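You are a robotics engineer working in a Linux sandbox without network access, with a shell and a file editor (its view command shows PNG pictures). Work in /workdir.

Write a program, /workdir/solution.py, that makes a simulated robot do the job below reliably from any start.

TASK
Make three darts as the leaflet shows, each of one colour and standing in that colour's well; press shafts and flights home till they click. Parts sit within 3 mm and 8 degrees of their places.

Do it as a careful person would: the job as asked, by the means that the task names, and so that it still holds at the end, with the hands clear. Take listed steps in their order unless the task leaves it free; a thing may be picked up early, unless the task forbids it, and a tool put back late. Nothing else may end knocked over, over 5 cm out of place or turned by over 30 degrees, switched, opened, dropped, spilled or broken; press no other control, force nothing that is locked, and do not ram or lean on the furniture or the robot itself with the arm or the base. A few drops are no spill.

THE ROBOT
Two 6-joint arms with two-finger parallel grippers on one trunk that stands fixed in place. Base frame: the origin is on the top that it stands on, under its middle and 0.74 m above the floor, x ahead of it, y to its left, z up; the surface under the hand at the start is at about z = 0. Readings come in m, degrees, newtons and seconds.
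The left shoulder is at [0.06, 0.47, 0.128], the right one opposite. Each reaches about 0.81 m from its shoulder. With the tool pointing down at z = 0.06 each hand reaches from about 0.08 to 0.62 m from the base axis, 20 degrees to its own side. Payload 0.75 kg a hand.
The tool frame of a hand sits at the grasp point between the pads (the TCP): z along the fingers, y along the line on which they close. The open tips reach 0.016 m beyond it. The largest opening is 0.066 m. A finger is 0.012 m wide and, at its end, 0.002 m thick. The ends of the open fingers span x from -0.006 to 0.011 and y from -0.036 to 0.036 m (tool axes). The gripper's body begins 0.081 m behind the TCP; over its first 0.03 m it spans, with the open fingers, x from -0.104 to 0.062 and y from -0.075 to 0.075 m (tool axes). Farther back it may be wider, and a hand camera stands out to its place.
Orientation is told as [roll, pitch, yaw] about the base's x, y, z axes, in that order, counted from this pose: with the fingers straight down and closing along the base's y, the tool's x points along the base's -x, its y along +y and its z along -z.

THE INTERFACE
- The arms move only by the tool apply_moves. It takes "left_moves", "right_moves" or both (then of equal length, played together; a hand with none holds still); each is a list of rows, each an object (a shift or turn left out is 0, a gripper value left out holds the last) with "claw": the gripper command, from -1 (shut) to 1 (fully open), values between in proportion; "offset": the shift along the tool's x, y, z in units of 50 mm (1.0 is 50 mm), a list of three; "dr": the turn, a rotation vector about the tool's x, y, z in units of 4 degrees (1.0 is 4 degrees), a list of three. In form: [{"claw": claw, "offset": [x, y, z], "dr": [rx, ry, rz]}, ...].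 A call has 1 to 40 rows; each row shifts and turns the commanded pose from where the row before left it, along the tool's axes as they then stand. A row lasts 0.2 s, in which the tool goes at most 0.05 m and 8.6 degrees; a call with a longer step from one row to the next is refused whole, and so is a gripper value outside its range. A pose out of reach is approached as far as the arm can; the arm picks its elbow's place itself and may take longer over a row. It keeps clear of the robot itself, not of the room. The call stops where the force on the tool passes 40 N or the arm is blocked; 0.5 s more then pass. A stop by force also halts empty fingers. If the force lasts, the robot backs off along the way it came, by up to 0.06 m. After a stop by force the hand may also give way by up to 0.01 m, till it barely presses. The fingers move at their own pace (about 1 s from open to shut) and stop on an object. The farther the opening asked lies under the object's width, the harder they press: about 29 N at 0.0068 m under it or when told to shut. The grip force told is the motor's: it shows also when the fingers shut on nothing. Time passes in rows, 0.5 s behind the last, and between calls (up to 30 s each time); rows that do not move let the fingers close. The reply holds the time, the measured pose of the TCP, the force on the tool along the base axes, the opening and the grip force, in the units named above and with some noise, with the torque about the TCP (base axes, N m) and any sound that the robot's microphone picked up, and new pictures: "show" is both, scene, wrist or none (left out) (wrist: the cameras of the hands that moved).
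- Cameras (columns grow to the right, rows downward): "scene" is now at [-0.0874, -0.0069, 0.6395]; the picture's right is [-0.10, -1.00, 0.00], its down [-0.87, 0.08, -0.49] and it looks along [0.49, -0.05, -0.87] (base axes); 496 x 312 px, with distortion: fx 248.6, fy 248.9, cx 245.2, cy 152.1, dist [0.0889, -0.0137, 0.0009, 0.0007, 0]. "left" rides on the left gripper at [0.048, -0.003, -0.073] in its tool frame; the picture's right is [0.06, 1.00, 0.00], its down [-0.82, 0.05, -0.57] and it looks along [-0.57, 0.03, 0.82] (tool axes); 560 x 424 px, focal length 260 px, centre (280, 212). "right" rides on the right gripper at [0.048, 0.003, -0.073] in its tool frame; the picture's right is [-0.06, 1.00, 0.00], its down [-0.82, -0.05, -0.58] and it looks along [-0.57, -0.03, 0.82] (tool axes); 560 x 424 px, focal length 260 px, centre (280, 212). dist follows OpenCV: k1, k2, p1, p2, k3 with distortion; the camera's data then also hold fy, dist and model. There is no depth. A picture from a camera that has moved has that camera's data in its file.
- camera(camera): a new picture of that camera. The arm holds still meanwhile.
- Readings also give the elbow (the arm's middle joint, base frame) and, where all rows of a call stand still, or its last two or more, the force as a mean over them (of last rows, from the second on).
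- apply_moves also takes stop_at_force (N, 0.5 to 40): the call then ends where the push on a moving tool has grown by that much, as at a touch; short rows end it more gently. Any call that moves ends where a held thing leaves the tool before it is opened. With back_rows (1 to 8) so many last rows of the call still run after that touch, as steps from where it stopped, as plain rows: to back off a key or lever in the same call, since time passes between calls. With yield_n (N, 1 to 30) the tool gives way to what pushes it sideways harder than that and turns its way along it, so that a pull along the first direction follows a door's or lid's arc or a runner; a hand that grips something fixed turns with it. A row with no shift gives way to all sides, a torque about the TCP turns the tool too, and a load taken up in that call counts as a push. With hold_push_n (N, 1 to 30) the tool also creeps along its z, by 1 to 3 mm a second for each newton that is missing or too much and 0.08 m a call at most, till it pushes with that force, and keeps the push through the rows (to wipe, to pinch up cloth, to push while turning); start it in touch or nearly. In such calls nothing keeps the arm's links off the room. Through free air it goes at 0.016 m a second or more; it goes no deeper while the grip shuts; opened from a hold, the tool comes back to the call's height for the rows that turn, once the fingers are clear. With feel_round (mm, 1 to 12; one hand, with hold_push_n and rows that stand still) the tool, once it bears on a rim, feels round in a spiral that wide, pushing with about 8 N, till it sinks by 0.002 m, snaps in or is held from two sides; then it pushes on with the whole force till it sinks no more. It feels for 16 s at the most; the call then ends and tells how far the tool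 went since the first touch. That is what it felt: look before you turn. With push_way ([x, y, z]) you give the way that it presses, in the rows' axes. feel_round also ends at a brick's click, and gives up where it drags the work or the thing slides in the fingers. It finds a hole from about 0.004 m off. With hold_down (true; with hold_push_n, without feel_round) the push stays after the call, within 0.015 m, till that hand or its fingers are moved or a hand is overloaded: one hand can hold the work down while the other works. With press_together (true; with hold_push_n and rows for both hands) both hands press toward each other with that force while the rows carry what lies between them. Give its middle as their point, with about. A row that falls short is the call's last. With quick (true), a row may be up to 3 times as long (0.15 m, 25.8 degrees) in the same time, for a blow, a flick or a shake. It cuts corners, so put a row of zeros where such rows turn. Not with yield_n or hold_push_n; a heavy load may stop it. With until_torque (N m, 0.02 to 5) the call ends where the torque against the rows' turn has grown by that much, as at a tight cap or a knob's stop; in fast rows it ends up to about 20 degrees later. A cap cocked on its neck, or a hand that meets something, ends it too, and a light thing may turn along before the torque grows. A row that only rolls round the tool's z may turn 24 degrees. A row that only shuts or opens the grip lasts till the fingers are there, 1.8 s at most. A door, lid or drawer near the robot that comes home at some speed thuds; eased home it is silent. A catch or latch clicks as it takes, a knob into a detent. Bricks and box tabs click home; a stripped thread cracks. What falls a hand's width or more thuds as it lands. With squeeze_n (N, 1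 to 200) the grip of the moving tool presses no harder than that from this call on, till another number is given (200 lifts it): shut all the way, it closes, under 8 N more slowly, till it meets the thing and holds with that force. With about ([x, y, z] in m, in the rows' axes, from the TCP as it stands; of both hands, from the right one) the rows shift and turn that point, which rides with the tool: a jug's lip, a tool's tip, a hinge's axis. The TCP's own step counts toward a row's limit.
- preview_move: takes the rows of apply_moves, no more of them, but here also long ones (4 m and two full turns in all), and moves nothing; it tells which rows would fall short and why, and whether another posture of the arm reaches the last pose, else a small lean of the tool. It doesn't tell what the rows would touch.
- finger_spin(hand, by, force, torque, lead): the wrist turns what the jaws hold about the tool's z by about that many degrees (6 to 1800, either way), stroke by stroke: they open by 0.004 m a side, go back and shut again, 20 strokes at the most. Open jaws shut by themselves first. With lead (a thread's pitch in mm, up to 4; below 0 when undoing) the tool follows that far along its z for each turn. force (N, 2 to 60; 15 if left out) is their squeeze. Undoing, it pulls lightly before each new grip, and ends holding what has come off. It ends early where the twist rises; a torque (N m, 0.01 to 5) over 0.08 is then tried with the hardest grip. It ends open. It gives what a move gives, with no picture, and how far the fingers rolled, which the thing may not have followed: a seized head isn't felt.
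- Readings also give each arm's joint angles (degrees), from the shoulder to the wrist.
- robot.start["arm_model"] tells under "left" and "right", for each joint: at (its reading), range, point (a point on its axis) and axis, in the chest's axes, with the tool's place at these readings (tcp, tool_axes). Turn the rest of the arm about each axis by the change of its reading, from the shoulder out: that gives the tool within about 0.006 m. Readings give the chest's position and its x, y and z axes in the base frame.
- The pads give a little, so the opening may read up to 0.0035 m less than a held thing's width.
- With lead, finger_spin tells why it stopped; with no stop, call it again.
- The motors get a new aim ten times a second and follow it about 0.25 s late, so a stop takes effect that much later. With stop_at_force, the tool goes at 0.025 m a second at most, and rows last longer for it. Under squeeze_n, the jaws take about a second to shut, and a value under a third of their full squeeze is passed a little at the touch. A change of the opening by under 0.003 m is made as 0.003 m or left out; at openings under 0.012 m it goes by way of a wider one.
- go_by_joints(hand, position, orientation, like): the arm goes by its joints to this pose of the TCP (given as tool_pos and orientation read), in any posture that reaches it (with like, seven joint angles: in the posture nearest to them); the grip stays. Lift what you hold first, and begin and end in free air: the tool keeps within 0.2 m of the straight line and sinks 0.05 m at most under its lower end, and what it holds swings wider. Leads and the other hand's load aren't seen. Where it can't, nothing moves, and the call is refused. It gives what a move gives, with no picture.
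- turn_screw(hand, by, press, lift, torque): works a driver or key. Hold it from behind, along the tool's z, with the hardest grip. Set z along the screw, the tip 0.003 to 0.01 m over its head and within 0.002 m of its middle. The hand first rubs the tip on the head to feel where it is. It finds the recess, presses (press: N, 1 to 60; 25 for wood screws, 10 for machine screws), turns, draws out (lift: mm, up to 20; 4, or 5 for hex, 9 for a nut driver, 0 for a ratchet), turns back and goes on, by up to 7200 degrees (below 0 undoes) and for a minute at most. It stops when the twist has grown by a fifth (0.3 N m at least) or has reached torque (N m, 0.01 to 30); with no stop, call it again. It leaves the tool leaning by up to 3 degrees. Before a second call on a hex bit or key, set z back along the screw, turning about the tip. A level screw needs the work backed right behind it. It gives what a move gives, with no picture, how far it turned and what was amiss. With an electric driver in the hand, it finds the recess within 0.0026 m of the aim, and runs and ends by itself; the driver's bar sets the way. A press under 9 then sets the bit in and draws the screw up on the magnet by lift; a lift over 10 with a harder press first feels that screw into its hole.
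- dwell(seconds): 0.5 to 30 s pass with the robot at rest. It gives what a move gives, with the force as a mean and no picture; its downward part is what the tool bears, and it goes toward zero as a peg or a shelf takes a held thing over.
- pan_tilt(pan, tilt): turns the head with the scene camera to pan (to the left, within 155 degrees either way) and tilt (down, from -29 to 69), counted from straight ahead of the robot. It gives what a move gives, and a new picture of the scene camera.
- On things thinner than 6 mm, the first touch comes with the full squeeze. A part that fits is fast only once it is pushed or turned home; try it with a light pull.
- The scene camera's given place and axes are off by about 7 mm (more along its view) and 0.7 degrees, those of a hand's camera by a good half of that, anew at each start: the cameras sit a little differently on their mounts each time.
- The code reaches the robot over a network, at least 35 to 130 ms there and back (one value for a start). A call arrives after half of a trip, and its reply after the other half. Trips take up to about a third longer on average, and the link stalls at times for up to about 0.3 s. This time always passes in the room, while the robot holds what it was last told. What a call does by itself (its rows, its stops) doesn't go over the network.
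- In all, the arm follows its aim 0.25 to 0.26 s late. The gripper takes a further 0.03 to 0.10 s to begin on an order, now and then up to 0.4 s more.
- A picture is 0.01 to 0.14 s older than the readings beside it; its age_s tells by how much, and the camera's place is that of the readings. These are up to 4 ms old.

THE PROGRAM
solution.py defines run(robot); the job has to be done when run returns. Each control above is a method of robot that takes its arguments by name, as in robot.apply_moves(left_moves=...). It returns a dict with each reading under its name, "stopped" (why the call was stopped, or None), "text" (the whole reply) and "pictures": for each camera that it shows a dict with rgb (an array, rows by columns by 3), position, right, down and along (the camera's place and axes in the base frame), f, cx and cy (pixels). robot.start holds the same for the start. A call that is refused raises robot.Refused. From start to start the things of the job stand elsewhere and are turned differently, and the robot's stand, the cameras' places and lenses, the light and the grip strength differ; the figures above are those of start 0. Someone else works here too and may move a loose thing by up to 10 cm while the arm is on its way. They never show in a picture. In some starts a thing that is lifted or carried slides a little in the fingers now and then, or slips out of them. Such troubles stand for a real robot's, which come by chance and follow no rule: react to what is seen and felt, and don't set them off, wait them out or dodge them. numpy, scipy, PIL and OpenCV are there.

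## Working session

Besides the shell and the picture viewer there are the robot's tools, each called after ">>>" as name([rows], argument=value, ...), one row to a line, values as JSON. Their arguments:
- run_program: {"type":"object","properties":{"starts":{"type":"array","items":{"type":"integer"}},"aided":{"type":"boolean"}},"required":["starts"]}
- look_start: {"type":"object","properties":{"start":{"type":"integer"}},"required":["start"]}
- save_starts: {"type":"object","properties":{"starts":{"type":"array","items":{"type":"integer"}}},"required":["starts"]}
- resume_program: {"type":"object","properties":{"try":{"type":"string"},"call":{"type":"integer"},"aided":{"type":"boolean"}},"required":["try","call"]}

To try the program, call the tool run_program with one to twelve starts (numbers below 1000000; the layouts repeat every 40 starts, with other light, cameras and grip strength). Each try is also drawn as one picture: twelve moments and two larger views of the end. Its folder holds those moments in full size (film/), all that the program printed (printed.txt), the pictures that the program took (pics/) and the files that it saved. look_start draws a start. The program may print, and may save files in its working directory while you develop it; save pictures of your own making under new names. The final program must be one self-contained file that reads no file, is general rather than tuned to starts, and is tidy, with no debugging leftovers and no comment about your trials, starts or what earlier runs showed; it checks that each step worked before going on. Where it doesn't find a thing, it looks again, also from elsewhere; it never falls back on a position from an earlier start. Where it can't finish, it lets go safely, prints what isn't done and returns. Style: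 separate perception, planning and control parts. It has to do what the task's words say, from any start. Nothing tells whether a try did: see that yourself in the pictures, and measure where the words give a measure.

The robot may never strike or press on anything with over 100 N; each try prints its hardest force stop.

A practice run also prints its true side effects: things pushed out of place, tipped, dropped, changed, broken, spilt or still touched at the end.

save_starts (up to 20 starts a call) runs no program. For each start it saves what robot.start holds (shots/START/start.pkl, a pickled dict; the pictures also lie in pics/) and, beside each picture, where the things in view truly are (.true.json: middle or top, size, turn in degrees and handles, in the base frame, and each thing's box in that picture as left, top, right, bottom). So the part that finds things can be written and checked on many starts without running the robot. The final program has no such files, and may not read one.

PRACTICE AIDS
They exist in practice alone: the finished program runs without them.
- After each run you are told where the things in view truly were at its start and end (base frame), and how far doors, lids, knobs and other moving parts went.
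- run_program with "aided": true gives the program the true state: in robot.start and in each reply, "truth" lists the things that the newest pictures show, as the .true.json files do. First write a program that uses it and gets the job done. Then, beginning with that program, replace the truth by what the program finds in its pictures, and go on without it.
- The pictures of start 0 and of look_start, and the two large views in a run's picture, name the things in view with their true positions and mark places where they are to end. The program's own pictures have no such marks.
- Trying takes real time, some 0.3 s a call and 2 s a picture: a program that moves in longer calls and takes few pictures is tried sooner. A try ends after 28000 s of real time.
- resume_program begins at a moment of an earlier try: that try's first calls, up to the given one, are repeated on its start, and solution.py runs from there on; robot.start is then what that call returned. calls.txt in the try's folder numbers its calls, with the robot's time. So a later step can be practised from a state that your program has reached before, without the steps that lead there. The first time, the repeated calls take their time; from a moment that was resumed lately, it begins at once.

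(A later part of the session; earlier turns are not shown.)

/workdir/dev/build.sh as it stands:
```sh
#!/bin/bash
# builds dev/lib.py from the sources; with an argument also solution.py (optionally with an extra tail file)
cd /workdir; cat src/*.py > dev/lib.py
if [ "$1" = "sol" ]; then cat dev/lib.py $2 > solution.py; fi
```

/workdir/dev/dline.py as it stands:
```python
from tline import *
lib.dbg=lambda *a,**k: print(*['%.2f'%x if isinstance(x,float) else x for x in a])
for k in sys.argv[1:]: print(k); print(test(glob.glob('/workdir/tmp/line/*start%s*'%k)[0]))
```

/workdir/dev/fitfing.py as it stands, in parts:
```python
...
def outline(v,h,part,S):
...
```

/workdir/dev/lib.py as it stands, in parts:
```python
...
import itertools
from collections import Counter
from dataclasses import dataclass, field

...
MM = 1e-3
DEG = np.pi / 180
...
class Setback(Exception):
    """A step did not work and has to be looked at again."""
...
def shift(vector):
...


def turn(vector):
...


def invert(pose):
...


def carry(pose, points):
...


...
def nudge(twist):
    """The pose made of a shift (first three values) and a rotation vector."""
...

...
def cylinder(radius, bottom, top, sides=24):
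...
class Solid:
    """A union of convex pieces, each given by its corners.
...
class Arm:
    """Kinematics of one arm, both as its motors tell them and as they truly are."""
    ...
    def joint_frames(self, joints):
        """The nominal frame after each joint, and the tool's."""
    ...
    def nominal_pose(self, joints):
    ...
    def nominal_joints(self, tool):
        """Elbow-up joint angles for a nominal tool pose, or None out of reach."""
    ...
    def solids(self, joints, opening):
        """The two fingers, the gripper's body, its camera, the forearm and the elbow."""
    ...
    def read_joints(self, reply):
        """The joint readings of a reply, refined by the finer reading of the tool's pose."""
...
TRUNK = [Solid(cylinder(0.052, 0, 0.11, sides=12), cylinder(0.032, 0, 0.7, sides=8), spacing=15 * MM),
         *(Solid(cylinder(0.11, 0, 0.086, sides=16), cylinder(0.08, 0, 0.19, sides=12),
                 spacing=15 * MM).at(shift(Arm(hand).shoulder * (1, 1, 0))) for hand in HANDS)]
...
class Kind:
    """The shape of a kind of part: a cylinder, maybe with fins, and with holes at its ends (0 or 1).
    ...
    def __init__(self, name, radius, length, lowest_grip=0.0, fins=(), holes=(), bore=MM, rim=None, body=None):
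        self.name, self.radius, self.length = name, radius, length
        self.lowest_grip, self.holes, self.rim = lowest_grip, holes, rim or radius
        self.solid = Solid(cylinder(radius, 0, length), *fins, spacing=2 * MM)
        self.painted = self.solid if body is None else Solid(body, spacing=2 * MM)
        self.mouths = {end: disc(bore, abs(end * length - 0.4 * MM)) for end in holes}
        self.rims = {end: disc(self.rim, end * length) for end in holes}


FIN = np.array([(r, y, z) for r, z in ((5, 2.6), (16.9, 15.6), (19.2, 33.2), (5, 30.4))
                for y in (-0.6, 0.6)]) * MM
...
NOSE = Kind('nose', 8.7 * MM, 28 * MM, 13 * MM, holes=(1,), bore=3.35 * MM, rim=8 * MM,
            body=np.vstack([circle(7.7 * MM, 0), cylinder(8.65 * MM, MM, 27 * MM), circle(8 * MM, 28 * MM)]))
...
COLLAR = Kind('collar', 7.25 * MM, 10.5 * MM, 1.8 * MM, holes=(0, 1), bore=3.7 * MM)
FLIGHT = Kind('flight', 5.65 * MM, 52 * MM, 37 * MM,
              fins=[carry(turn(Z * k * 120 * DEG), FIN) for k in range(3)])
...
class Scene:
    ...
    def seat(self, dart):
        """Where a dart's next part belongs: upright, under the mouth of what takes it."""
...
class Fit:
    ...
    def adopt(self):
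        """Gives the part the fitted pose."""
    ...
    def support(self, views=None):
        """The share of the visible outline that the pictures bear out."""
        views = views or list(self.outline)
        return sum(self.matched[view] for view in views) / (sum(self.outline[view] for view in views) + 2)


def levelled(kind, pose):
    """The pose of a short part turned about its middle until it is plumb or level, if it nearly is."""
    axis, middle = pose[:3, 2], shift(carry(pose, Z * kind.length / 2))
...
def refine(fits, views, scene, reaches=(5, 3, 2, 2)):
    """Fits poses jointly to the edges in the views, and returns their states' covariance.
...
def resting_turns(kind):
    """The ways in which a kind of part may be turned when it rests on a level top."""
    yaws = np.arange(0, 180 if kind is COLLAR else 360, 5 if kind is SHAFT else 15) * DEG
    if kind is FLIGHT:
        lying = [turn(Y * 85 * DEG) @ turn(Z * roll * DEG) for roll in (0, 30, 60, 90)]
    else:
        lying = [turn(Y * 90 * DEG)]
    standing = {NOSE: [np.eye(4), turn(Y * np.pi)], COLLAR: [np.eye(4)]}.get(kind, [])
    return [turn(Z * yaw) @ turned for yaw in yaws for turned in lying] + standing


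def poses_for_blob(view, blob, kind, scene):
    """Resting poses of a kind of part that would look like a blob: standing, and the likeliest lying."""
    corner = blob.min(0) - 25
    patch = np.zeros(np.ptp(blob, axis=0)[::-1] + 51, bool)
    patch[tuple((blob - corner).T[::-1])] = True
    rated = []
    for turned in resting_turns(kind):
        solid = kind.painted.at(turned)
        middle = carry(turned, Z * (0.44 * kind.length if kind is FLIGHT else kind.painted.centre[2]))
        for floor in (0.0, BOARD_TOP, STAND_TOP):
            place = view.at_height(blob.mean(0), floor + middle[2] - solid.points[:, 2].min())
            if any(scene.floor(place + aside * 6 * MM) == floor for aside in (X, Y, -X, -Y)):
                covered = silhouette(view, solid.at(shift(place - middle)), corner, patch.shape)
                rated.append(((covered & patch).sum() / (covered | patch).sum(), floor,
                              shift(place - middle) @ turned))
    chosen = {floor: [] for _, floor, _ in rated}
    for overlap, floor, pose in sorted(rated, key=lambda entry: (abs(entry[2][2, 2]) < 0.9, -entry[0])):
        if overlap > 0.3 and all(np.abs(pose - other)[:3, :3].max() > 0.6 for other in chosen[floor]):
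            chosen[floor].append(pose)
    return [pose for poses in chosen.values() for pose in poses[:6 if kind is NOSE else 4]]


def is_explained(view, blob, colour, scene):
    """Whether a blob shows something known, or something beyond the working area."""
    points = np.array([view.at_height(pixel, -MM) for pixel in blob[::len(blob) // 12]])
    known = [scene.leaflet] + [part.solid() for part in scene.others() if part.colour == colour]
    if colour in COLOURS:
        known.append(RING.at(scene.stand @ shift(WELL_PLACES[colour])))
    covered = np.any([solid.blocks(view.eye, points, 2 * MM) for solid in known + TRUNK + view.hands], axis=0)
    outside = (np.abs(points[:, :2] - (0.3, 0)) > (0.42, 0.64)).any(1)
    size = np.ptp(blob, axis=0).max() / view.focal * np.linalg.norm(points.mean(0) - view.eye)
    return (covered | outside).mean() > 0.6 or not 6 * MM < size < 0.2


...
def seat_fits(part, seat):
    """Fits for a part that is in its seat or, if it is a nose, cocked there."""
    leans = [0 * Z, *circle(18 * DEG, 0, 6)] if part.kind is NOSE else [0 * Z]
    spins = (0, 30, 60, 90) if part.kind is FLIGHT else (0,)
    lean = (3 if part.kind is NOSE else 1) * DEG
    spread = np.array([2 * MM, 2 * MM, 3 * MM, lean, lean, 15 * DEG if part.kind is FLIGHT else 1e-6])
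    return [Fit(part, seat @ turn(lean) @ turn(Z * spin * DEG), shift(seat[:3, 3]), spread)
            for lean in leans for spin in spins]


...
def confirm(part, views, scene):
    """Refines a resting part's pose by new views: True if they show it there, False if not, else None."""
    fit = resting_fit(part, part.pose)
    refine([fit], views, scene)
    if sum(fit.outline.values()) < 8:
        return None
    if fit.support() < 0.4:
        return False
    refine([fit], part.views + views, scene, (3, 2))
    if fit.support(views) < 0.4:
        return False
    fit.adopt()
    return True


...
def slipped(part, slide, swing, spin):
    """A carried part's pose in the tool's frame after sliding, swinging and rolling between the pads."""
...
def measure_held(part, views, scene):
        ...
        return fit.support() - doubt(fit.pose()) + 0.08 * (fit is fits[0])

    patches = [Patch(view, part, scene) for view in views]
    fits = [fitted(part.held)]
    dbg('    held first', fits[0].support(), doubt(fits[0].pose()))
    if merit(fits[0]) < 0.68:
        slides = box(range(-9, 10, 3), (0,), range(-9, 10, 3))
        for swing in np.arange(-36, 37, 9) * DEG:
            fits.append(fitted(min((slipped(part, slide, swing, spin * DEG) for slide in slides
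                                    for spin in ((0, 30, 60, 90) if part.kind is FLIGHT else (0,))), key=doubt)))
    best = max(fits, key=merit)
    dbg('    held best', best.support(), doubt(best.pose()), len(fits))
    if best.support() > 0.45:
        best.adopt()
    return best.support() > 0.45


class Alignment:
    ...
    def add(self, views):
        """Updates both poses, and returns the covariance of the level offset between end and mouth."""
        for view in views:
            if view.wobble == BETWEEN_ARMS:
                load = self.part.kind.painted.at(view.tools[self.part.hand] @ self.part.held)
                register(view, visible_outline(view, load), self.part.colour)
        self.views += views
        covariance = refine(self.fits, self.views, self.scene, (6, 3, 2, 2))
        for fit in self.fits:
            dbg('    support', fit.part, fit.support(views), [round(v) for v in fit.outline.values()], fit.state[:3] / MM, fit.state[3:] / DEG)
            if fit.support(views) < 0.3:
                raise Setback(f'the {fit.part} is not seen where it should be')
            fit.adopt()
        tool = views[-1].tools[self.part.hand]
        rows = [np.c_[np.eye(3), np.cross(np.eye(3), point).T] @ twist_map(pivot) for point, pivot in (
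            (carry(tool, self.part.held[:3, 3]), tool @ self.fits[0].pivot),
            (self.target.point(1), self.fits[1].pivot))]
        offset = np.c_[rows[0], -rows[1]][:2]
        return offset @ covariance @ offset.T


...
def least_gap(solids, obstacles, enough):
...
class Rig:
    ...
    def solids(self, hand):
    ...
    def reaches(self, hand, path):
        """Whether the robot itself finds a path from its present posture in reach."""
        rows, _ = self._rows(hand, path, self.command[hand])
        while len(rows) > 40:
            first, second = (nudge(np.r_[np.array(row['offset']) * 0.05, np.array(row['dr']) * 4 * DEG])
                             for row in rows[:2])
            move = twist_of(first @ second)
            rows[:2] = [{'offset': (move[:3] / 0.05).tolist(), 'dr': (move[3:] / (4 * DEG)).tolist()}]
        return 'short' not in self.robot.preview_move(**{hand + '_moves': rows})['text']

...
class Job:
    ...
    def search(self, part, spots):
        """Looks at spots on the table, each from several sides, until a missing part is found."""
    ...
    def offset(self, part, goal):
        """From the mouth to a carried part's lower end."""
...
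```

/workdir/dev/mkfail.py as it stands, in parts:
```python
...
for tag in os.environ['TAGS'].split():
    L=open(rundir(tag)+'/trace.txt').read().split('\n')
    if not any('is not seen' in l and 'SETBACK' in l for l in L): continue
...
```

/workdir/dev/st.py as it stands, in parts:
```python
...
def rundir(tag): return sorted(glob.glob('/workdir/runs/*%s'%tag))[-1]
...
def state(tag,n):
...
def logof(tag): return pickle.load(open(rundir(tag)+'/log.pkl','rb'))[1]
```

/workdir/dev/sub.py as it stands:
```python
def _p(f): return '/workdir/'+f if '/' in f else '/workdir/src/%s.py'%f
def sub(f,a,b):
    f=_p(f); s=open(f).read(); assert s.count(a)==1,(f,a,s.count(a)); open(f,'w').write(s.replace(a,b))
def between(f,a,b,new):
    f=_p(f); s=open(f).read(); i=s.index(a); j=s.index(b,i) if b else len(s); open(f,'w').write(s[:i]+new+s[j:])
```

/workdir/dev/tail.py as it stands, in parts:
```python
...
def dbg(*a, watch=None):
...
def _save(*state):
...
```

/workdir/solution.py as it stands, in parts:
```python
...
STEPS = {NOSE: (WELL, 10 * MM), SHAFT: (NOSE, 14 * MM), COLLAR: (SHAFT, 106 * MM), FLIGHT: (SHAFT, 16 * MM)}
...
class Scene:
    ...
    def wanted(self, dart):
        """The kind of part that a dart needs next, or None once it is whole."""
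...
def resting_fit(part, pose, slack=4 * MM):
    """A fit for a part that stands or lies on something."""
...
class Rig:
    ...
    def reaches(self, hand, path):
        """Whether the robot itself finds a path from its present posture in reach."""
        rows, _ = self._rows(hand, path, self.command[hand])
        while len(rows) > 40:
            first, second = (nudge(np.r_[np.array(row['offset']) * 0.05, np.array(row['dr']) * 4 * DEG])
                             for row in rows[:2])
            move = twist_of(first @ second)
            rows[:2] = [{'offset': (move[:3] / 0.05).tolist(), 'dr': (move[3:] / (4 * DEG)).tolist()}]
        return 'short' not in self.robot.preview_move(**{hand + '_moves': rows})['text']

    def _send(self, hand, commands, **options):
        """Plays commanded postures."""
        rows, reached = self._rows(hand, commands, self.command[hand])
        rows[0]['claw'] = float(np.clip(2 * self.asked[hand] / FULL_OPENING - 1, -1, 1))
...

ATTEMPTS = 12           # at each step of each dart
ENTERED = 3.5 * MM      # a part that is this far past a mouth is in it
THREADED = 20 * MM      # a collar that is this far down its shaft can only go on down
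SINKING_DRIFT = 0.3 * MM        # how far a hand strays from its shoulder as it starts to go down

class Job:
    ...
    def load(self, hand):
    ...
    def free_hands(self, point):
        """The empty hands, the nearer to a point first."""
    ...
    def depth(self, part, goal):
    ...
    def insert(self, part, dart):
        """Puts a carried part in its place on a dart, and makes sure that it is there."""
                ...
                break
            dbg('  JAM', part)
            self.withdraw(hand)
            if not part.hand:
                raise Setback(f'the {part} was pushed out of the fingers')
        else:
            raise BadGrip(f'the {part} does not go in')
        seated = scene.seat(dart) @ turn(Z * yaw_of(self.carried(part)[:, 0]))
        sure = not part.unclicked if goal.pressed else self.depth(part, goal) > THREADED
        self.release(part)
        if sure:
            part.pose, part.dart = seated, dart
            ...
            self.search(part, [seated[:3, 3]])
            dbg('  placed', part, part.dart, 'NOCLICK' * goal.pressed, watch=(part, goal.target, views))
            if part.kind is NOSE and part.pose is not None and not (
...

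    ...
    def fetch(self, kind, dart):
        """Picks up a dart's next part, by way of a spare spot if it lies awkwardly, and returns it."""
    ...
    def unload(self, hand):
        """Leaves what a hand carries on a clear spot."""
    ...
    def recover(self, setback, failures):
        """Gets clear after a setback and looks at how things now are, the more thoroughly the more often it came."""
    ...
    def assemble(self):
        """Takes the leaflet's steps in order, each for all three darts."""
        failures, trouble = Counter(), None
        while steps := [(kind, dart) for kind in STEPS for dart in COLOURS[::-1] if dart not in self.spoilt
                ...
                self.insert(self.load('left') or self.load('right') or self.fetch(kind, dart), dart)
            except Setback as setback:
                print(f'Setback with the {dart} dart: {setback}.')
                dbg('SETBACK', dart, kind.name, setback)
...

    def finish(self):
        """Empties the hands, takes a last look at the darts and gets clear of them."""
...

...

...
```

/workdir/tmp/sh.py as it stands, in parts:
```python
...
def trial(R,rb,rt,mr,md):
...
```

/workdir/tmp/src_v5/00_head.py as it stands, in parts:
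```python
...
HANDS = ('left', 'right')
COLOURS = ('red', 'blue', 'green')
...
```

```bash
cd /workdir && cat > tmp/e.py <<'E'
from sub import *
sub('30_things','((5, 2.6), (16.9, 15.6), (19.2, 33.2), (5, 30.4))','((5, 2.1), (16.7, 14.9), (19, 33.2), (5, 30.4))')
sub('30_things',"Kind('flight', 5.65 * MM","Kind('flight', 5.75 * MM")
sub('30_things',"""        self.solid = Solid(cylinder(radius, 0, length), *fins""","""        self.spins = np.arange(0, 120 if fins else 1, 30) * DEG       # turns about its axis that look different
        self.solid = Solid(cylinder(radius, 0, length), *fins""")
sub('50_parts',"[turn(Y * 85 * DEG) @ turn(Z * roll * DEG) for roll in (0, 30, 60, 90)]","[turn(Y * 85 * DEG) @ turn(Z * spin) for spin in kind.spins]")
sub('50_parts',"    spins = (0, 30, 60, 90) if part.kind is FLIGHT else (0,)\n","")
sub('50_parts',"""turn(Z * spin * DEG), shift(seat[:3, 3]), spread)
            for lean in leans for spin in spins]""","""turn(Z * spin), shift(seat[:3, 3]), spread)
            for lean in leans for spin in part.kind.spins]""")
sub('50_parts',"""slipped(part, slide, swing, spin * DEG) for slide in slides
                                    for spin in ((0, 30, 60, 90) if part.kind is FLIGHT else (0,))), key=doubt)))""","""slipped(part, slide, swing, spin) for slide in slides
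                                    for spin in part.kind.spins), key=doubt)))""")
between('50_parts',"        covariance = refine(self.fits","            fit.adopt()\n        tool","""        trials = [[replace(self.fits[0], start=self.fits[0].start @ turn(Z * spin)), replace(self.fits[1])]
                  for spin in self.part.kind.spins]
        covariance, self.fits = max(((refine(fits, self.views, self.scene, (6, 3, 2, 2)), fits) for fits in trials),
                                    key=lambda trial: sum(fit.support() for fit in trial[1]))
        for fit in self.fits:
            dbg('    support', fit.part, np.array([fit.support([view]) for view in views]) * 10, [round(v) for v in fit.outline.values()], fit.state[:3] / MM, fit.state[3:] / DEG)
            if max(fit.support([view]) for view in views) < 0.35:
                raise Setback(f'the {fit.part} is not seen where it should be')
""")
sub('00_head',"import dataclass, field","import dataclass, field, replace")
E
dev/py tmp/e.py; dev/build.sh; (dev/py dev/tline.py flight & dev/py dev/dline.py $(ls tmp/line | grep _F | sed 's/.*start//; s/.pkl//') | grep -v "register\|shaft" | cut -c1-150; wait)
```

```text
3_0555_Fflight
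    held first 0.74 0.56
    held best 0.84 0.49 10
    support blue flight [4.9 9.3] [25, 77] [0.2 0.1 0.5] [ 0.1 -0.1 -1.2]
    support blue flight [2.5 8.7] [27, 74, 21, 74] [ 0.1 -0.   0.7] [-0.6  0.5 -0.8]
    support blue flight [2.  8.6] [27, 74, 21, 73, 21, 60] [ 0.1 -0.1  0.4] [-0.5  0.4 -1. ]
(array([-1.9, -4.3,  0.4,  0.7,  0.9,  0.2]), array([0., 0., 0.]))
3_0577_Fflight
    held first 0.75 0.58
    held best 0.81 0.53 10
    support blue flight [3.6 9. ] [23, 75] [ 0.3 -0.2  0.5] [-0.6  0.6 29.8]
    support blue flight [2.5 8.9] [23, 72, 21, 74] [ 0.2 -0.   0.2] [-0.1  0.5 -1.9]
    support blue flight [2.  4.1] [23, 73, 21, 74, 21, 62] [ 0.1 -0.  -0.1] [ -0.2   0.5 -31.9]
    support blue flight [1.8 8.3] [23, 73, 22, 73, 21, 61, 21, 62] [ 0.1  0.  -0.2] [ -0.1   0.4 -31.9]
(array([-2.2, -4.2,  1.2,  0.7,  1. ,  0.2]), array([0., 0., 0.]))
12_0941_Fflight
    held first 0.69 0.66
    held best 0.69 0.66 10
    support blue flight [2.5 9.7] [29, 65] [ 0.  -0.1 -0.2] [-0.5  0.2 -0.2]
    support blue flight [2.2 9. ] [28, 64, 25, 69] [ 0.2 -0.1 -0.4] [ -0.2  -0.1 -30.1]
    support blue flight [2.5 9.1] [25, 65, 22, 69, 22, 59] [ 0.2 -0.1 -0.5] [  0.1  -0.3 -60. ]
    support blue flight [2.2 8.6] [28, 66, 25, 69, 25, 59, 25, 61] [ 0.2 -0.1 -0.5] [  0.2  -0.2 -59.9]
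(array([-3. , -3.6,  1.1,  0.7,  1. ,  0.1]), array([0., 0., 0.]))
12_0956_Fflight
    held first 0.70 0.57
    held best 0.70 0.57 10
    support blue flight [3.  8.4] [24, 70] [ 0.1 -0.  -0.5] [ 0.  -0.3  0.5]
    support blue flight [2.6 8.7] [24, 70, 21, 58] [ 0.1 -0.1 -0.6] [-0.2 -0.2  0.6]
    support blue flight [2.6 9.2] [24, 70, 21, 58, 21, 60] [ 0.  -0.  -0.8] [-0.1 -0.3  0.9]
(array([-2.9, -3. ,  1.6,  0.8,  1. ,  0.2]), array([0., 0., 0.]))
14_0347_Fcollar
    held first 0.45 0.31
    held best 0.45 0.31 10
    support brass collar [3.4 7.5] [54, 14] [-0.2 -0.1  0.3] [-0.1  0.1 -0. ]
(array([-0.7, -1.1, -1.1,  0.4,  1. ,  3.1]), array([0., 0., 0.]))
14_0450_Fflight
    held first 0.83 0.44
    held best 0.83 0.44 10
    support green flight [6.4 9.4] [25, 59] [ 0.  -0.  -0.1] [ -0.3   0.  -30. ]
    support green flight [7.  8.5] [24, 59, 24, 75] [-0.  -0.  -0.8] [ -0.5  -0.1 -30.2]
    support green flight [7.2 7.8] [23, 61, 23, 75, 23, 68] [ 0.1  0.  -1. ] [  0.3  -0.2 -59.3]
(array([-1.4, -3.6,  0.1,  0.8,  0.9,  0.1]), array([0., 0., 0.]))
14_0467_Fflight
    held first 0.86 0.48
    held best 0.86 0.48 10
    support green flight [7.1 9.4] [24, 59] [ 0.1 -0.1  0.1] [  0.   -0.1 -30.2]
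    support green flight [7.2 8.8] [24, 60, 24, 72] [-0.1 -0.  -0.8] [ -0.1  -0.2 -59.9]
    support green flight [7.9 8.1] [22, 60, 22, 72, 22, 68] [-0.   0.  -1.1] [  0.1  -0.4 -59.5]
(array([-2.3, -3.8,  1.3,  0.8,  1. ,  0.1]), array([0., 0., 0.]))
flight 35 old rms [2.76 3.97 1.01] new rms [2.67 3.83 1.18] mean [-1.58 -3.42  1.11  0.82  0.95  0.14] reg 0.74
```

```bash
cd /workdir && cat > tmp/e.py <<'E'
from sub import *
sub('50_parts',"""        covariance, self.fits = max(((refine(fits, self.views, self.scene, (6, 3, 2, 2)), fits) for fits in trials),
                                    key=lambda trial: sum(fit.support() for fit in trial[1]))
""","""        covariances = [refine(fits, self.views, self.scene, (6, 3, 2, 2)) for fits in trials]
        best = max(range(len(trials)), key=lambda i: sum(fit.support() for fit in trials[i]) + 0.03 * (i == 0))
        self.fits = trials[best]
""")
sub('50_parts',"offset @ covariance @ offset.T","offset @ covariances[best] @ offset.T")
sub('50_parts',"if max(fit.support([view]) for view in views) < 0.35:","if fit.best_support(views) < 0.35:")
sub('50_parts',"""(sum(self.outline[view] for view in views) + 2)
""","""(sum(self.outline[view] for view in views) + 2)

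    def best_support(self, views):
        return max(self.support([view]) for view in views)
""")
sub('50_parts',"""    if best.support() > 0.45:
        best.adopt()
    return best.support() > 0.45
""","""    seen = best.support() > 0.45 or best.best_support(views) > 0.65
    if seen:
        best.adopt()
    return seen
""")
between('50_parts',"    if kind is FLIGHT:\n        lying","def poses_for_blob","""    standing = [turn(Z * spin) for spin in kind.spins]
    lying = [turn(Y * (85 if kind is FLIGHT else 90) * DEG) @ turned for turned in standing]
    return ([turn(Z * yaw) @ turned for yaw in yaws for turned in lying]
            + standing + [turn(Y * np.pi)] * (kind is NOSE))


""")
between('50_parts',"    chosen = {floor: []","def is_explained","""    chosen = defaultdict(list)
    for overlap, floor, pose in sorted(rated, key=lambda entry: -entry[0]):
        alike = chosen[floor, abs(pose[2, 2]) > 0.9]
        if overlap > 0.3 and len(alike) < 4 and all(np.abs(pose - other)[:3, :3].max() > 0.6 for other in alike):
            alike.append(pose)
    return [pose for poses in chosen.values() for pose in poses]


""")
sub('50_parts','look like a blob: standing, and the likeliest lying.','look like a blob: the likeliest, standing and lying.')
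sub('00_head',"import Counter","import Counter, defaultdict")
E
dev/py tmp/e.py; dev/build.sh; cat dev/tparts.py | head -40; W=170 dev/k.sh 032_start12 403 1300 | head -50; cat src/60_routes.py
```

```text
from tcal import *
def loadcal(d):
    log,arms,views=load(d); err,stand,boards=pickle.load(open(d+'/cal.pkl','rb'))
    for h in HANDS: arms[h].error=err[h]
    for v in views: v.place(arms)
    return log,arms,views,Scene(stand,boards)
def crop(v,solids,centre,R=30,S=4):
    c=v.project(centre)[0]; M=np.array([[S,0,(R-c[0])*S],[0,S,(R-c[1])*S]])
    t=cv2.warpAffine(v.image[...,::-1],M,(2*R*S,2*R*S),flags=cv2.INTER_CUBIC)
    for so in solids:
        p,_,_=visible_outline(v,so)
        for q in v.project(p)[0]: cv2.circle(t,tuple((M@np.r_[q,1]).round().astype(int).tolist()),1,(255,255,255),-1)
    return t
def sheet(tiles,n,f='tmp/m.png'):
    tiles=list(tiles)
    while len(tiles)%n: tiles.append(tiles[0]*0)
    cv2.imwrite('/workdir/'+f,np.vstack([np.hstack(tiles[i:i+n]) for i in range(0,len(tiles),n)]))
if __name__=='__main__':
  for d in sys.argv[1:]:
    log,arms,views,sc=loadcal(d); t=time.time(); find_parts(sc,views); t=time.time()-t
    T={}
    for r in log:
        for x in r['truth']: T[(x['name'],tuple(np.round(x['centre'],2)))]=x
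    G=[P[:2,3]-[x for x in T.values() if x['name']==n][0]['centre'][:2] for P,n in zip([sc.stand]+sc.boards,('dart stand','shaft board','flight board'))]
    pos=np.array([P[:2,3] for P in [sc.stand]+sc.boards])
    print(d[-8:],'%.1fs'%t,end=' ')
    for p in sc.parts:
        if p.pose is None: print('\n  MISSING',p); continue
        s=p.solid(); c=[x for x in T.values() if p.kind.name in x['name'] and p.colour in x['name']]
        e=min((s.centre-x['centre'] for x in c),key=np.linalg.norm) if p.kind is not FLIGHT else min((p.point(0.5)-x['centre'] for x in c),key=np.linalg.norm)
        w=1/np.linalg.norm(pos-s.centre[:2],axis=1)**2; e[:2]-=w@G/w.sum()
        f=resting_fit(p,p.pose); refine([f],p.views,sc,(2,))
        print('%s%s%s %.1f/%.0f%%'%(p.colour[0],p.kind.name[0].upper(),'' if p.stands() else '_',np.linalg.norm(e)*1000,100*f.support())+(' h%.1f'%hole_evidence(p,p.pose,p.views,sc) if p.kind.holes else ''),end='| ')
    print()
    pickle.dump([p.pose for p in sc.parts],open(d+'/parts.pkl','wb'))
 416 617.9 green flight DETOUR inf 5.98 False
 419 624.1 SETBACK green flight the right hand finds no clear way
 421 625.8 green flight DETOUR inf 6.17 False
 424 627.5 SETBACK green flight the right hand finds no clear way
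 542 760.7 green flight DETOUR inf 8.40 False
 545 775.1 SETBACK green flight the right hand finds no clear way
 547 776.8 green flight DETOUR inf 6.39 False
 550 779.4 SETBACK green flight the right hand finds no clear way
 669 913.4 green flight DETOUR inf 8.32 False
 676 932.7 SETBACK green flight the green flight is not where it was
 682 938.4   search green flight [ 192.4 -432.8   25. ] 1 [ 192.8 -423.5   13.4] None
 682 938.4 green flight DETOUR inf 4.90 False
 685 941.5 SETBACK green flight the right hand finds no clear way
 861 1140.2 green flight DETOUR inf 8.37 False
 880 1178.2   search green flight [ 327.1 -205.3   33.5] 1 [ 307.1 -220.9   16.3] None
 880 1178.2 green flight by right cost 6.1 tilt 76.00
 910 1221.2 blue flight by right cost 2.2 tilt 34.00
 941 1274.9 SETBACK blue flight the blue flight is not seen where it should be
 956 1295.3 SETBACK blue flight the blue flight is not seen where it should be
 969 1310.9   search blue flight [145.4 -70.8  25. ] 1 [167.8 -84.9  12.1] None
1027 1379.3 blue flight DETOUR 16.53 3.07 False
1046 1411.9   search blue flight [149.5 -50.6  25. ] 1 [156.6 -76.9   8.7] None
1046 1411.9 blue flight DETOUR 9.53 0.43 False
1071 1445.9   search blue flight [146.5 -52.7  25. ] 1 [158.  -76.8   9.9] None
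1071 1445.9 blue flight by right cost 4.7 tilt 44.00
1118 1517.8 red flight by right cost 4.2 tilt 34.00
1158 1577.7   JAM red flight
1188 1618.9   JAM red flight
# =============================================================================
# Planning: ways through free space
# =============================================================================

ROUTE_MARGINS = (22 * MM, 11 * MM)      # the room to keep if possible, and at least


def least_gap(solids, obstacles, enough):
    for solid, obstacle in itertools.product(solids, obstacles):
        enough = solid.gap(obstacle, enough)
        if enough < 0:
            break
    return enough


def stride(arm, start, end):
    """Roughly how far the fastest point of the hand goes between two postures."""
    change = np.abs(end - start)
    move = twist_of(invert(arm.pose(start)) @ arm.pose(end))
    return max(np.linalg.norm(move[:3]), 0.3 * np.linalg.norm(move[3:]),
               0.4 * change[:3].max(), 0.25 * change[3:].max())


def straight(arm, start, end, step):
    """Joint angles along a straight line between two tool poses, or None if it leaves the reach."""
    move = twist_of(invert(start) @ end)
    count = int(max(np.linalg.norm(move[:3]), 0.2 * np.linalg.norm(move[3:])) / step) + 1
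    path = [arm.joints_for(start @ nudge(move * (i + 1) / count), JOINT_SLACK) for i in range(count)]
    return None if any(joints is None for joints in path) else path


def strain(joints):
    """How awkward a posture is: stretched, near the wrist's dead point or near a joint's limit."""
    degrees = joints / DEG
    excess = ((55 - degrees[2]) / 25, (degrees[2] - 145) / 20, (35 - degrees[4]) / 15,
              (degrees[4] - 105) / 14, (abs(degrees[5]) - 130) / 35, (abs(degrees[3]) - 20) / 70)
    return sum(max(0.0, share) ** 2 for share in excess)


def home_joints(arm):
    """A raised posture over the arm's own side of the table."""
    return np.array([-22 * arm.side, -10, 94, 0, 92, 0]) * DEG


def plan_route(arm, start, end, opening, obstacles, margin, load=None):
    """Postures that lead from start to end a margin clear of the obstacles, or None.

    `load` is a solid in the tool's frame. Next to its ends the route need not be
    clearer than the ends themselves are.
    """
    def room(joints):
        solids = arm.solids(joints, opening) + ([load.at(arm.pose(joints))] if load else [])
        return least_gap(solids, obstacles, margin)

    ends = [(joints, room(joints) * 0.8 - 2 * MM) for joints in (start, end)]
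    checked = {}

    def clear(a, b):
        key = (a.tobytes(), b.tobytes())
        if key not in checked:
            between = np.linspace(a, b, int(stride(arm, a, b) / (18 * MM)) + 2)
            checked[key] = all(
                room(joints) >= min(margin, *(gap + 0.12 * stride(arm, joints, near) for near, gap in ends))
                for joints in itertools.chain(between[2::4], between[::4], between[1::2]))
        return checked[key]

    def escapes(joints):
        tool = arm.pose(joints)
        inward = unit((arm.shoulder - tool[:3, 3]) * (1, 1, 0))
        moves = [Z * 0.04, Z * 0.09, Z * 0.16, inward * 0.06 + Z * 0.05, inward * 0.08 + Z * 0.12,
                 -tool[:3, 2] * 0.06, -tool[:3, 2] * 0.12, -X * 0.06 + Z * 0.03]
        found = [arm.joints_for(shift(move) @ tool) for move in moves]
        return [[]] + [[posture] for posture in found if posture is not None]

    if clear(start, end):
        return [end]
    middle = (start + end) / 2
    overhead = [np.r_[middle[0], np.array(lift) * DEG, 0, middle[4:]] for lift in ((-4, 88), (-4, 65))]
    middles = [[], [home_joints(arm)]] + [[posture] for posture in overhead]
    routes = [[start] + a + b + c + [end]
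              for a, b, c in itertools.product(escapes(start), middles, escapes(end))]
    routes.sort(key=lambda route: sum(stride(arm, a, b) + 0.04 for a, b in zip(route, route[1:])))
    for route in routes:
        legs = sorted(zip(route, route[1:]), key=lambda leg: np.abs(leg[1] - leg[0]).sum())
        if all(clear(a, b) for a, b in legs):
            return route[1:]
    return None


def plan_retreat(arm, tool, opening, obstacles):
    """The tool's pose drawn back along the fingers, as far as it takes to get clear or as it can."""
    best = (-np.inf, tool)
    for back in np.array([20, 45, 65, 85, 105, 125]) * MM:
        joints = arm.joints_for(tool @ shift(-Z * back), JOINT_SLACK)
        if joints is None:
            break
        gap = least_gap(arm.solids(joints, opening), obstacles, 15 * MM)
        if back < 50 * MM or gap > best[0] + MM:
            best = (gap, tool @ shift(-Z * back))
        elif gap < best[0] - 3 * MM:
            break
    return best[1]


def survey_joints(arm):
    """Raised postures that show the whole side of the table and turn every joint widely."""
    postures = ((-62, 6, 89, -4, 105, -82), (-7, 13, 86, -43, 108, -111), (-19, -9, 113, -43, 102, 11),
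                (-16, 15, 83, -39, 93, 96), (-11, -3, 98, -4, 95, 79), (-30, -2, 93, 6, 97, 81),
                (-59, -4, 99, 30, 85, 58), (-39, -2, 106, 49, 88, 124), (-25, 2, 96, 29, 91, 63))
    return np.array(postures) * (arm.side, 1, 1, arm.side, 1, arm.side) * DEG
```

```bash
cd /workdir && dev/py - <<'E'
from st import *
log=logof('032_start12')
L=open(rundir('032_start12')+'/trace.txt').read().split('\n')
for l in L:
    w=l.split()
    if w and w[0].isdigit() and (416<=int(w[0])<=424 or 542<=int(w[0])<=550 or 669<=int(w[0])<=685) and ('travel' in l or 'reach' in l or 'SETB' in l): print(l[:130])
for n in (417,419,422,424,543,545,548,550,683,685):
    name,k,r=log[n-1]
    if name=='preview_move': print(n,r['text'][:330].replace('\n',' '))
print([ (t['centre'],t['yaw']) for t in log[30][2]['truth'] if 'flight' in t['name']])
E
```

```text
 417 617.9   travel right 2 [  4.9  -2.5 136.2   8.7  79.6  14.5] 22.00
 419 624.1 SETBACK green flight the right hand finds no clear way
 422 625.8   travel right 1 [ -7.3  -2.2 137.9  14.7  79.4  -4.2] 22.00
 424 627.5 SETBACK green flight the right hand finds no clear way
 543 760.7   travel right 1 [ 17.  -15.7 142.7   2.9  73.3  29.9] 22.00
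 545 775.1 SETBACK green flight the right hand finds no clear way
 548 776.8   travel right 2 [ 16.3   1.4 133.4   2.9  82.   31.8] 22.00
 550 779.4 SETBACK green flight the right hand finds no clear way
 670 913.4   travel right 1 [-18.7   2.2 138.3  19.9  81.1 -22.8] 22.00
 673 928.9   reach True moved 0.7 turned 4.2 [ 1.3  0.2 44.2]
 676 932.7   reach False moved 0.0 turned 0.0 [-0.2  0.3 -1. ] | err [-3.6 -8.8  6.9] t85
 676 932.7 SETBACK green flight the green flight is not where it was
 680 935.7   travel right 1 [-24.3 -18.6 121.7  15.2  99.9 -31.5] 22.00
 683 938.4   travel right 1 [  1.4 -14.  142.4  12.6  74.7   6.6] 22.00
 685 941.5 SETBACK green flight the right hand finds no clear way
417 every row is in reach
419 right hand would fall short: row 3 (row 3: the arm would meet the robot's body; short by 0.019 m and 0.0 degrees; no clear posture reaches the last pose from here; it does with the tool turned by [6.0, -12.0, -6.0] degrees about the base axes)
422 every row is in reach
424 right hand would fall short: row 3 (row 3: the arm would meet the robot's body; short by 0.013 m and 0.0 degrees; another posture of the arm reaches the last pose)
543 every row is in reach
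545 right hand would fall short: row 2, 3 (row 2: the arm would meet the robot's body; short by 0.007 m and 0.0 degrees; no clear posture reaches the last pose from here)
548 every row is in reach
550 right hand would fall short: row 3 (row 3: the arm would meet the robot's body; short by 0.023 m and 0.0 degrees; no clear posture reaches the last pose from here; it does with the tool turned by [-24.0, 10.0, 16.0] degrees about the base axes)
683 every row is in reach
685 right hand would fall short: row 3 (row 3: the arm would meet the robot's body; short by 0.014 m and 0.0 degrees; another posture of the arm reaches the last pose)
[([0.244, -0.291, 0.023], 49.0), ([0.363, -0.327, 0.023], 14.0), ([0.196, -0.43, 0.014], -96.0), ([0.32, -0.293, 0.011], -90.0)]
```

```bash
cd /workdir && dev/py - <<'E'
from st import *
import glob,re
np.set_printoptions(precision=0)
for tag in ['032_start12','032_start17','032_start11','032_start14','031_start3','031_start9','031_start10','031_start13']:
  log=logof(tag); last=None
  for n,(name,k,r) in enumerate(log):
    if name!='preview_move': last=r; continue
    h=list(k)[0][:-6]; arm=Arm(h)
    if last is None or "robot's body" not in r['text']: continue
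    T=arm.nominal_pose(arm.read_joints(last)); rows=[int(x) for x in re.search(r'row ([\d, ]+) \(',r['text'])[1].split(',')]
    for i,row in enumerate(k[h+'_moves']):
        T=T@nudge(np.r_[np.array(row['offset'])*0.05,np.array(row['dr'])*4*DEG]); j=arm.nominal_joints(T)
        if i+1>rows[0] or i+1<rows[0]-1: continue
        S=arm.solids(j,0.03); P=np.vstack([s.points for s in S[:4]]); F=arm.joint_frames(j)
        loc=carry(invert(F[0]),P); q=loc[np.argmin(np.linalg.norm(loc,axis=1))]
        up=carry(invert(F[1]),P); up=up[(up[:,2]>0)&(up[:,2]<0.3)]; u=up[np.argmin(np.hypot(*up[:,:2].T))] if len(up) else 0*Z
        print(tag,n+1,'row',i+1,'BAD' if i+1 in rows else 'ok ',j/DEG,'trunk gap %.0f'%(least_gap(S[:4],TRUNK,1)/MM),'to shoulder',q/MM,'upper',u/MM,re.search(r'short by (\S+)',r['text'])[1])
E
```

```text
032_start12 419 row 2 ok  [  7.  -0. 143.  10.  69.  14.] trunk gap 4 to shoulder [117.  28. -14.] upper [128.  24.   4.] 0.019
032_start12 419 row 3 BAD [  6.  -7. 141.  10.  78.  15.] trunk gap 4 to shoulder [116.  28.  21.] upper [118.  28.   8.] 0.019
032_start12 424 row 2 ok  [ -5.  -0. 145.  17.  70.  -5.] trunk gap 7 to shoulder [109.  25. -17.] upper [122.  18.   2.] 0.013
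032_start12 424 row 3 BAD [ -5.  -7. 143.  17.  78.  -3.] trunk gap 6 to shoulder [108.  25.  18.] upper [110.  25.   4.] 0.013
032_start12 545 row 1 ok  [ 17. -13. 147.   3.  67.  29.] trunk gap 4 to shoulder [106.  26.  -0.] upper [143. -15.   1.] 0.007
032_start12 545 row 2 BAD [ 17. -11. 149.   3.  62.  29.] trunk gap -2 to shoulder [ 99.  27. -17.] upper [141. -16.   4.] 0.007
032_start12 550 row 2 ok  [ 16.   3. 141.   3.  72.  31.] trunk gap 4 to shoulder [124. -14. -46.] upper [135.  29.   0.] 0.023
032_start12 550 row 3 BAD [ 16.  -4. 139.   3.  81.  32.] trunk gap 3 to shoulder [121. -11. -24.] upper [130.  30.  13.] 0.023
032_start12 685 row 2 ok  [  3. -11. 149.  15.  64.   5.] trunk gap 1 to shoulder [ 95.  30. -11.] upper [150. -16.   3.] 0.014
032_start12 685 row 3 BAD [  3. -18. 146.  14.  74.   7.] trunk gap 2 to shoulder [94. 29. 24.] upper [103.  27.   1.] 0.014
```

```bash
cd /workdir && cat src/00_head.py | sed -n 1,41p; cat > tmp/e.py <<'E'
from sub import *
sub('80_job',"THREADED = 20 * MM      # a collar that is this far down its shaft can only go on down\n","")
sub('80_job',"sure = not part.unclicked if goal.pressed else self.depth(part, goal) > THREADED","sure = goal.pressed and not part.unclicked")
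sub('80_job',"ATTEMPTS = 12           # at each step of each dart\n","""ATTEMPTS = 12           # at each step of each dart
REPLANS = 4             # how many plans that find no way count as one attempt
""")
between('80_job',"        failures, trouble = Counter(), None","    def finish(",'''        failures, blocks, trouble = Counter(), 0, None
        while steps := [(kind, dart) for kind in STEPS for dart in COLOURS[::-1] if dart not in self.spoilt
                        and self.scene.wanted(dart) is kind and failures[kind, dart] < ATTEMPTS]:
            kind, dart = steps[0]
            try:
                if trouble:
                    self.recover(*trouble)
                    trouble = None
                    continue
                _save(self)
                for hand in HANDS:
                    if (load := self.load(hand)) and (load.kind is not kind or load.colour not in (dart, 'brass')):
                        self.unload(hand)
                self.insert(self.load('left') or self.load('right') or self.fetch(kind, dart), dart)
            except Exception as setback:
                print(f'Setback with the {dart} dart: {setback}.')
                dbg('SETBACK', dart, kind.name, setback, '' if isinstance(setback, Setback) else traceback.format_exc())
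                replan = isinstance(setback, NoWay) and len(self.free_hands(0 * Z)) == 2
                blocks += replan
                counted = not replan or blocks % REPLANS == 0
                failures[kind, dart] += counted
                trouble = None if trouble else (setback, failures[kind, dart] if counted else 1)

''')
sub('80_job',"""            except Setback as setback:
                print(f'Setback at the end""","""            except Exception as setback:
                print(f'Setback at the end""")
sub('70_rig',"""        return 'short' not in self.robot.preview_move(**{hand + '_moves': rows})['text']
""","""        try:
            return 'short' not in self.robot.preview_move(**{hand + '_moves': rows})['text']
        except self.robot.Refused:
            return False
""")
sub('80_job',"dbg('  placed', part, part.dart,","dbg('  placed', part, part.dart, len(part.views), part.pose is not None and refine([f := resting_fit(part, part.pose)], part.views, scene) is not None and np.array([f.support([v]) for v in part.views]) * 10,")
E
dev/py tmp/e.py && dev/build.sh sol dev/tail.py && python -c "import ast;ast.parse(open('solution.py').read())"
```

```text
"""Assembles three darts in their stand with a two-armed robot.

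The robot first photographs the table with both hand cameras. From these
pictures it finds the furniture and the parts, and works out how far its arms
truly are from their readings. It then follows the leaflet: noses, shafts,
collars, flights. One hand carries a part while the other watches it from the
side, and every step is checked before the next begins.

Lengths are in metres, angles in radians, poses are 4 x 4 matrices in the base
frame. A part's frame sits at its lower end with z along its axis.
"""
import contextlib
import copy
import functools
import itertools
from collections import Counter, defaultdict
from dataclasses import dataclass, field, replace

import cv2
import numpy as np
from scipy.spatial import ConvexHull

MM = 1e-3
DEG = np.pi / 180
X, Y, Z = np.eye(3)
HANDS = ('left', 'right')
COLOURS = ('red', 'blue', 'green')


class Setback(Exception):
    """A step did not work and has to be looked at again."""


class NoWay(Setback):
    """A move cannot be made, and nothing has moved."""


class BadGrip(Setback):
    """A part is held in a way that is of no use."""
```

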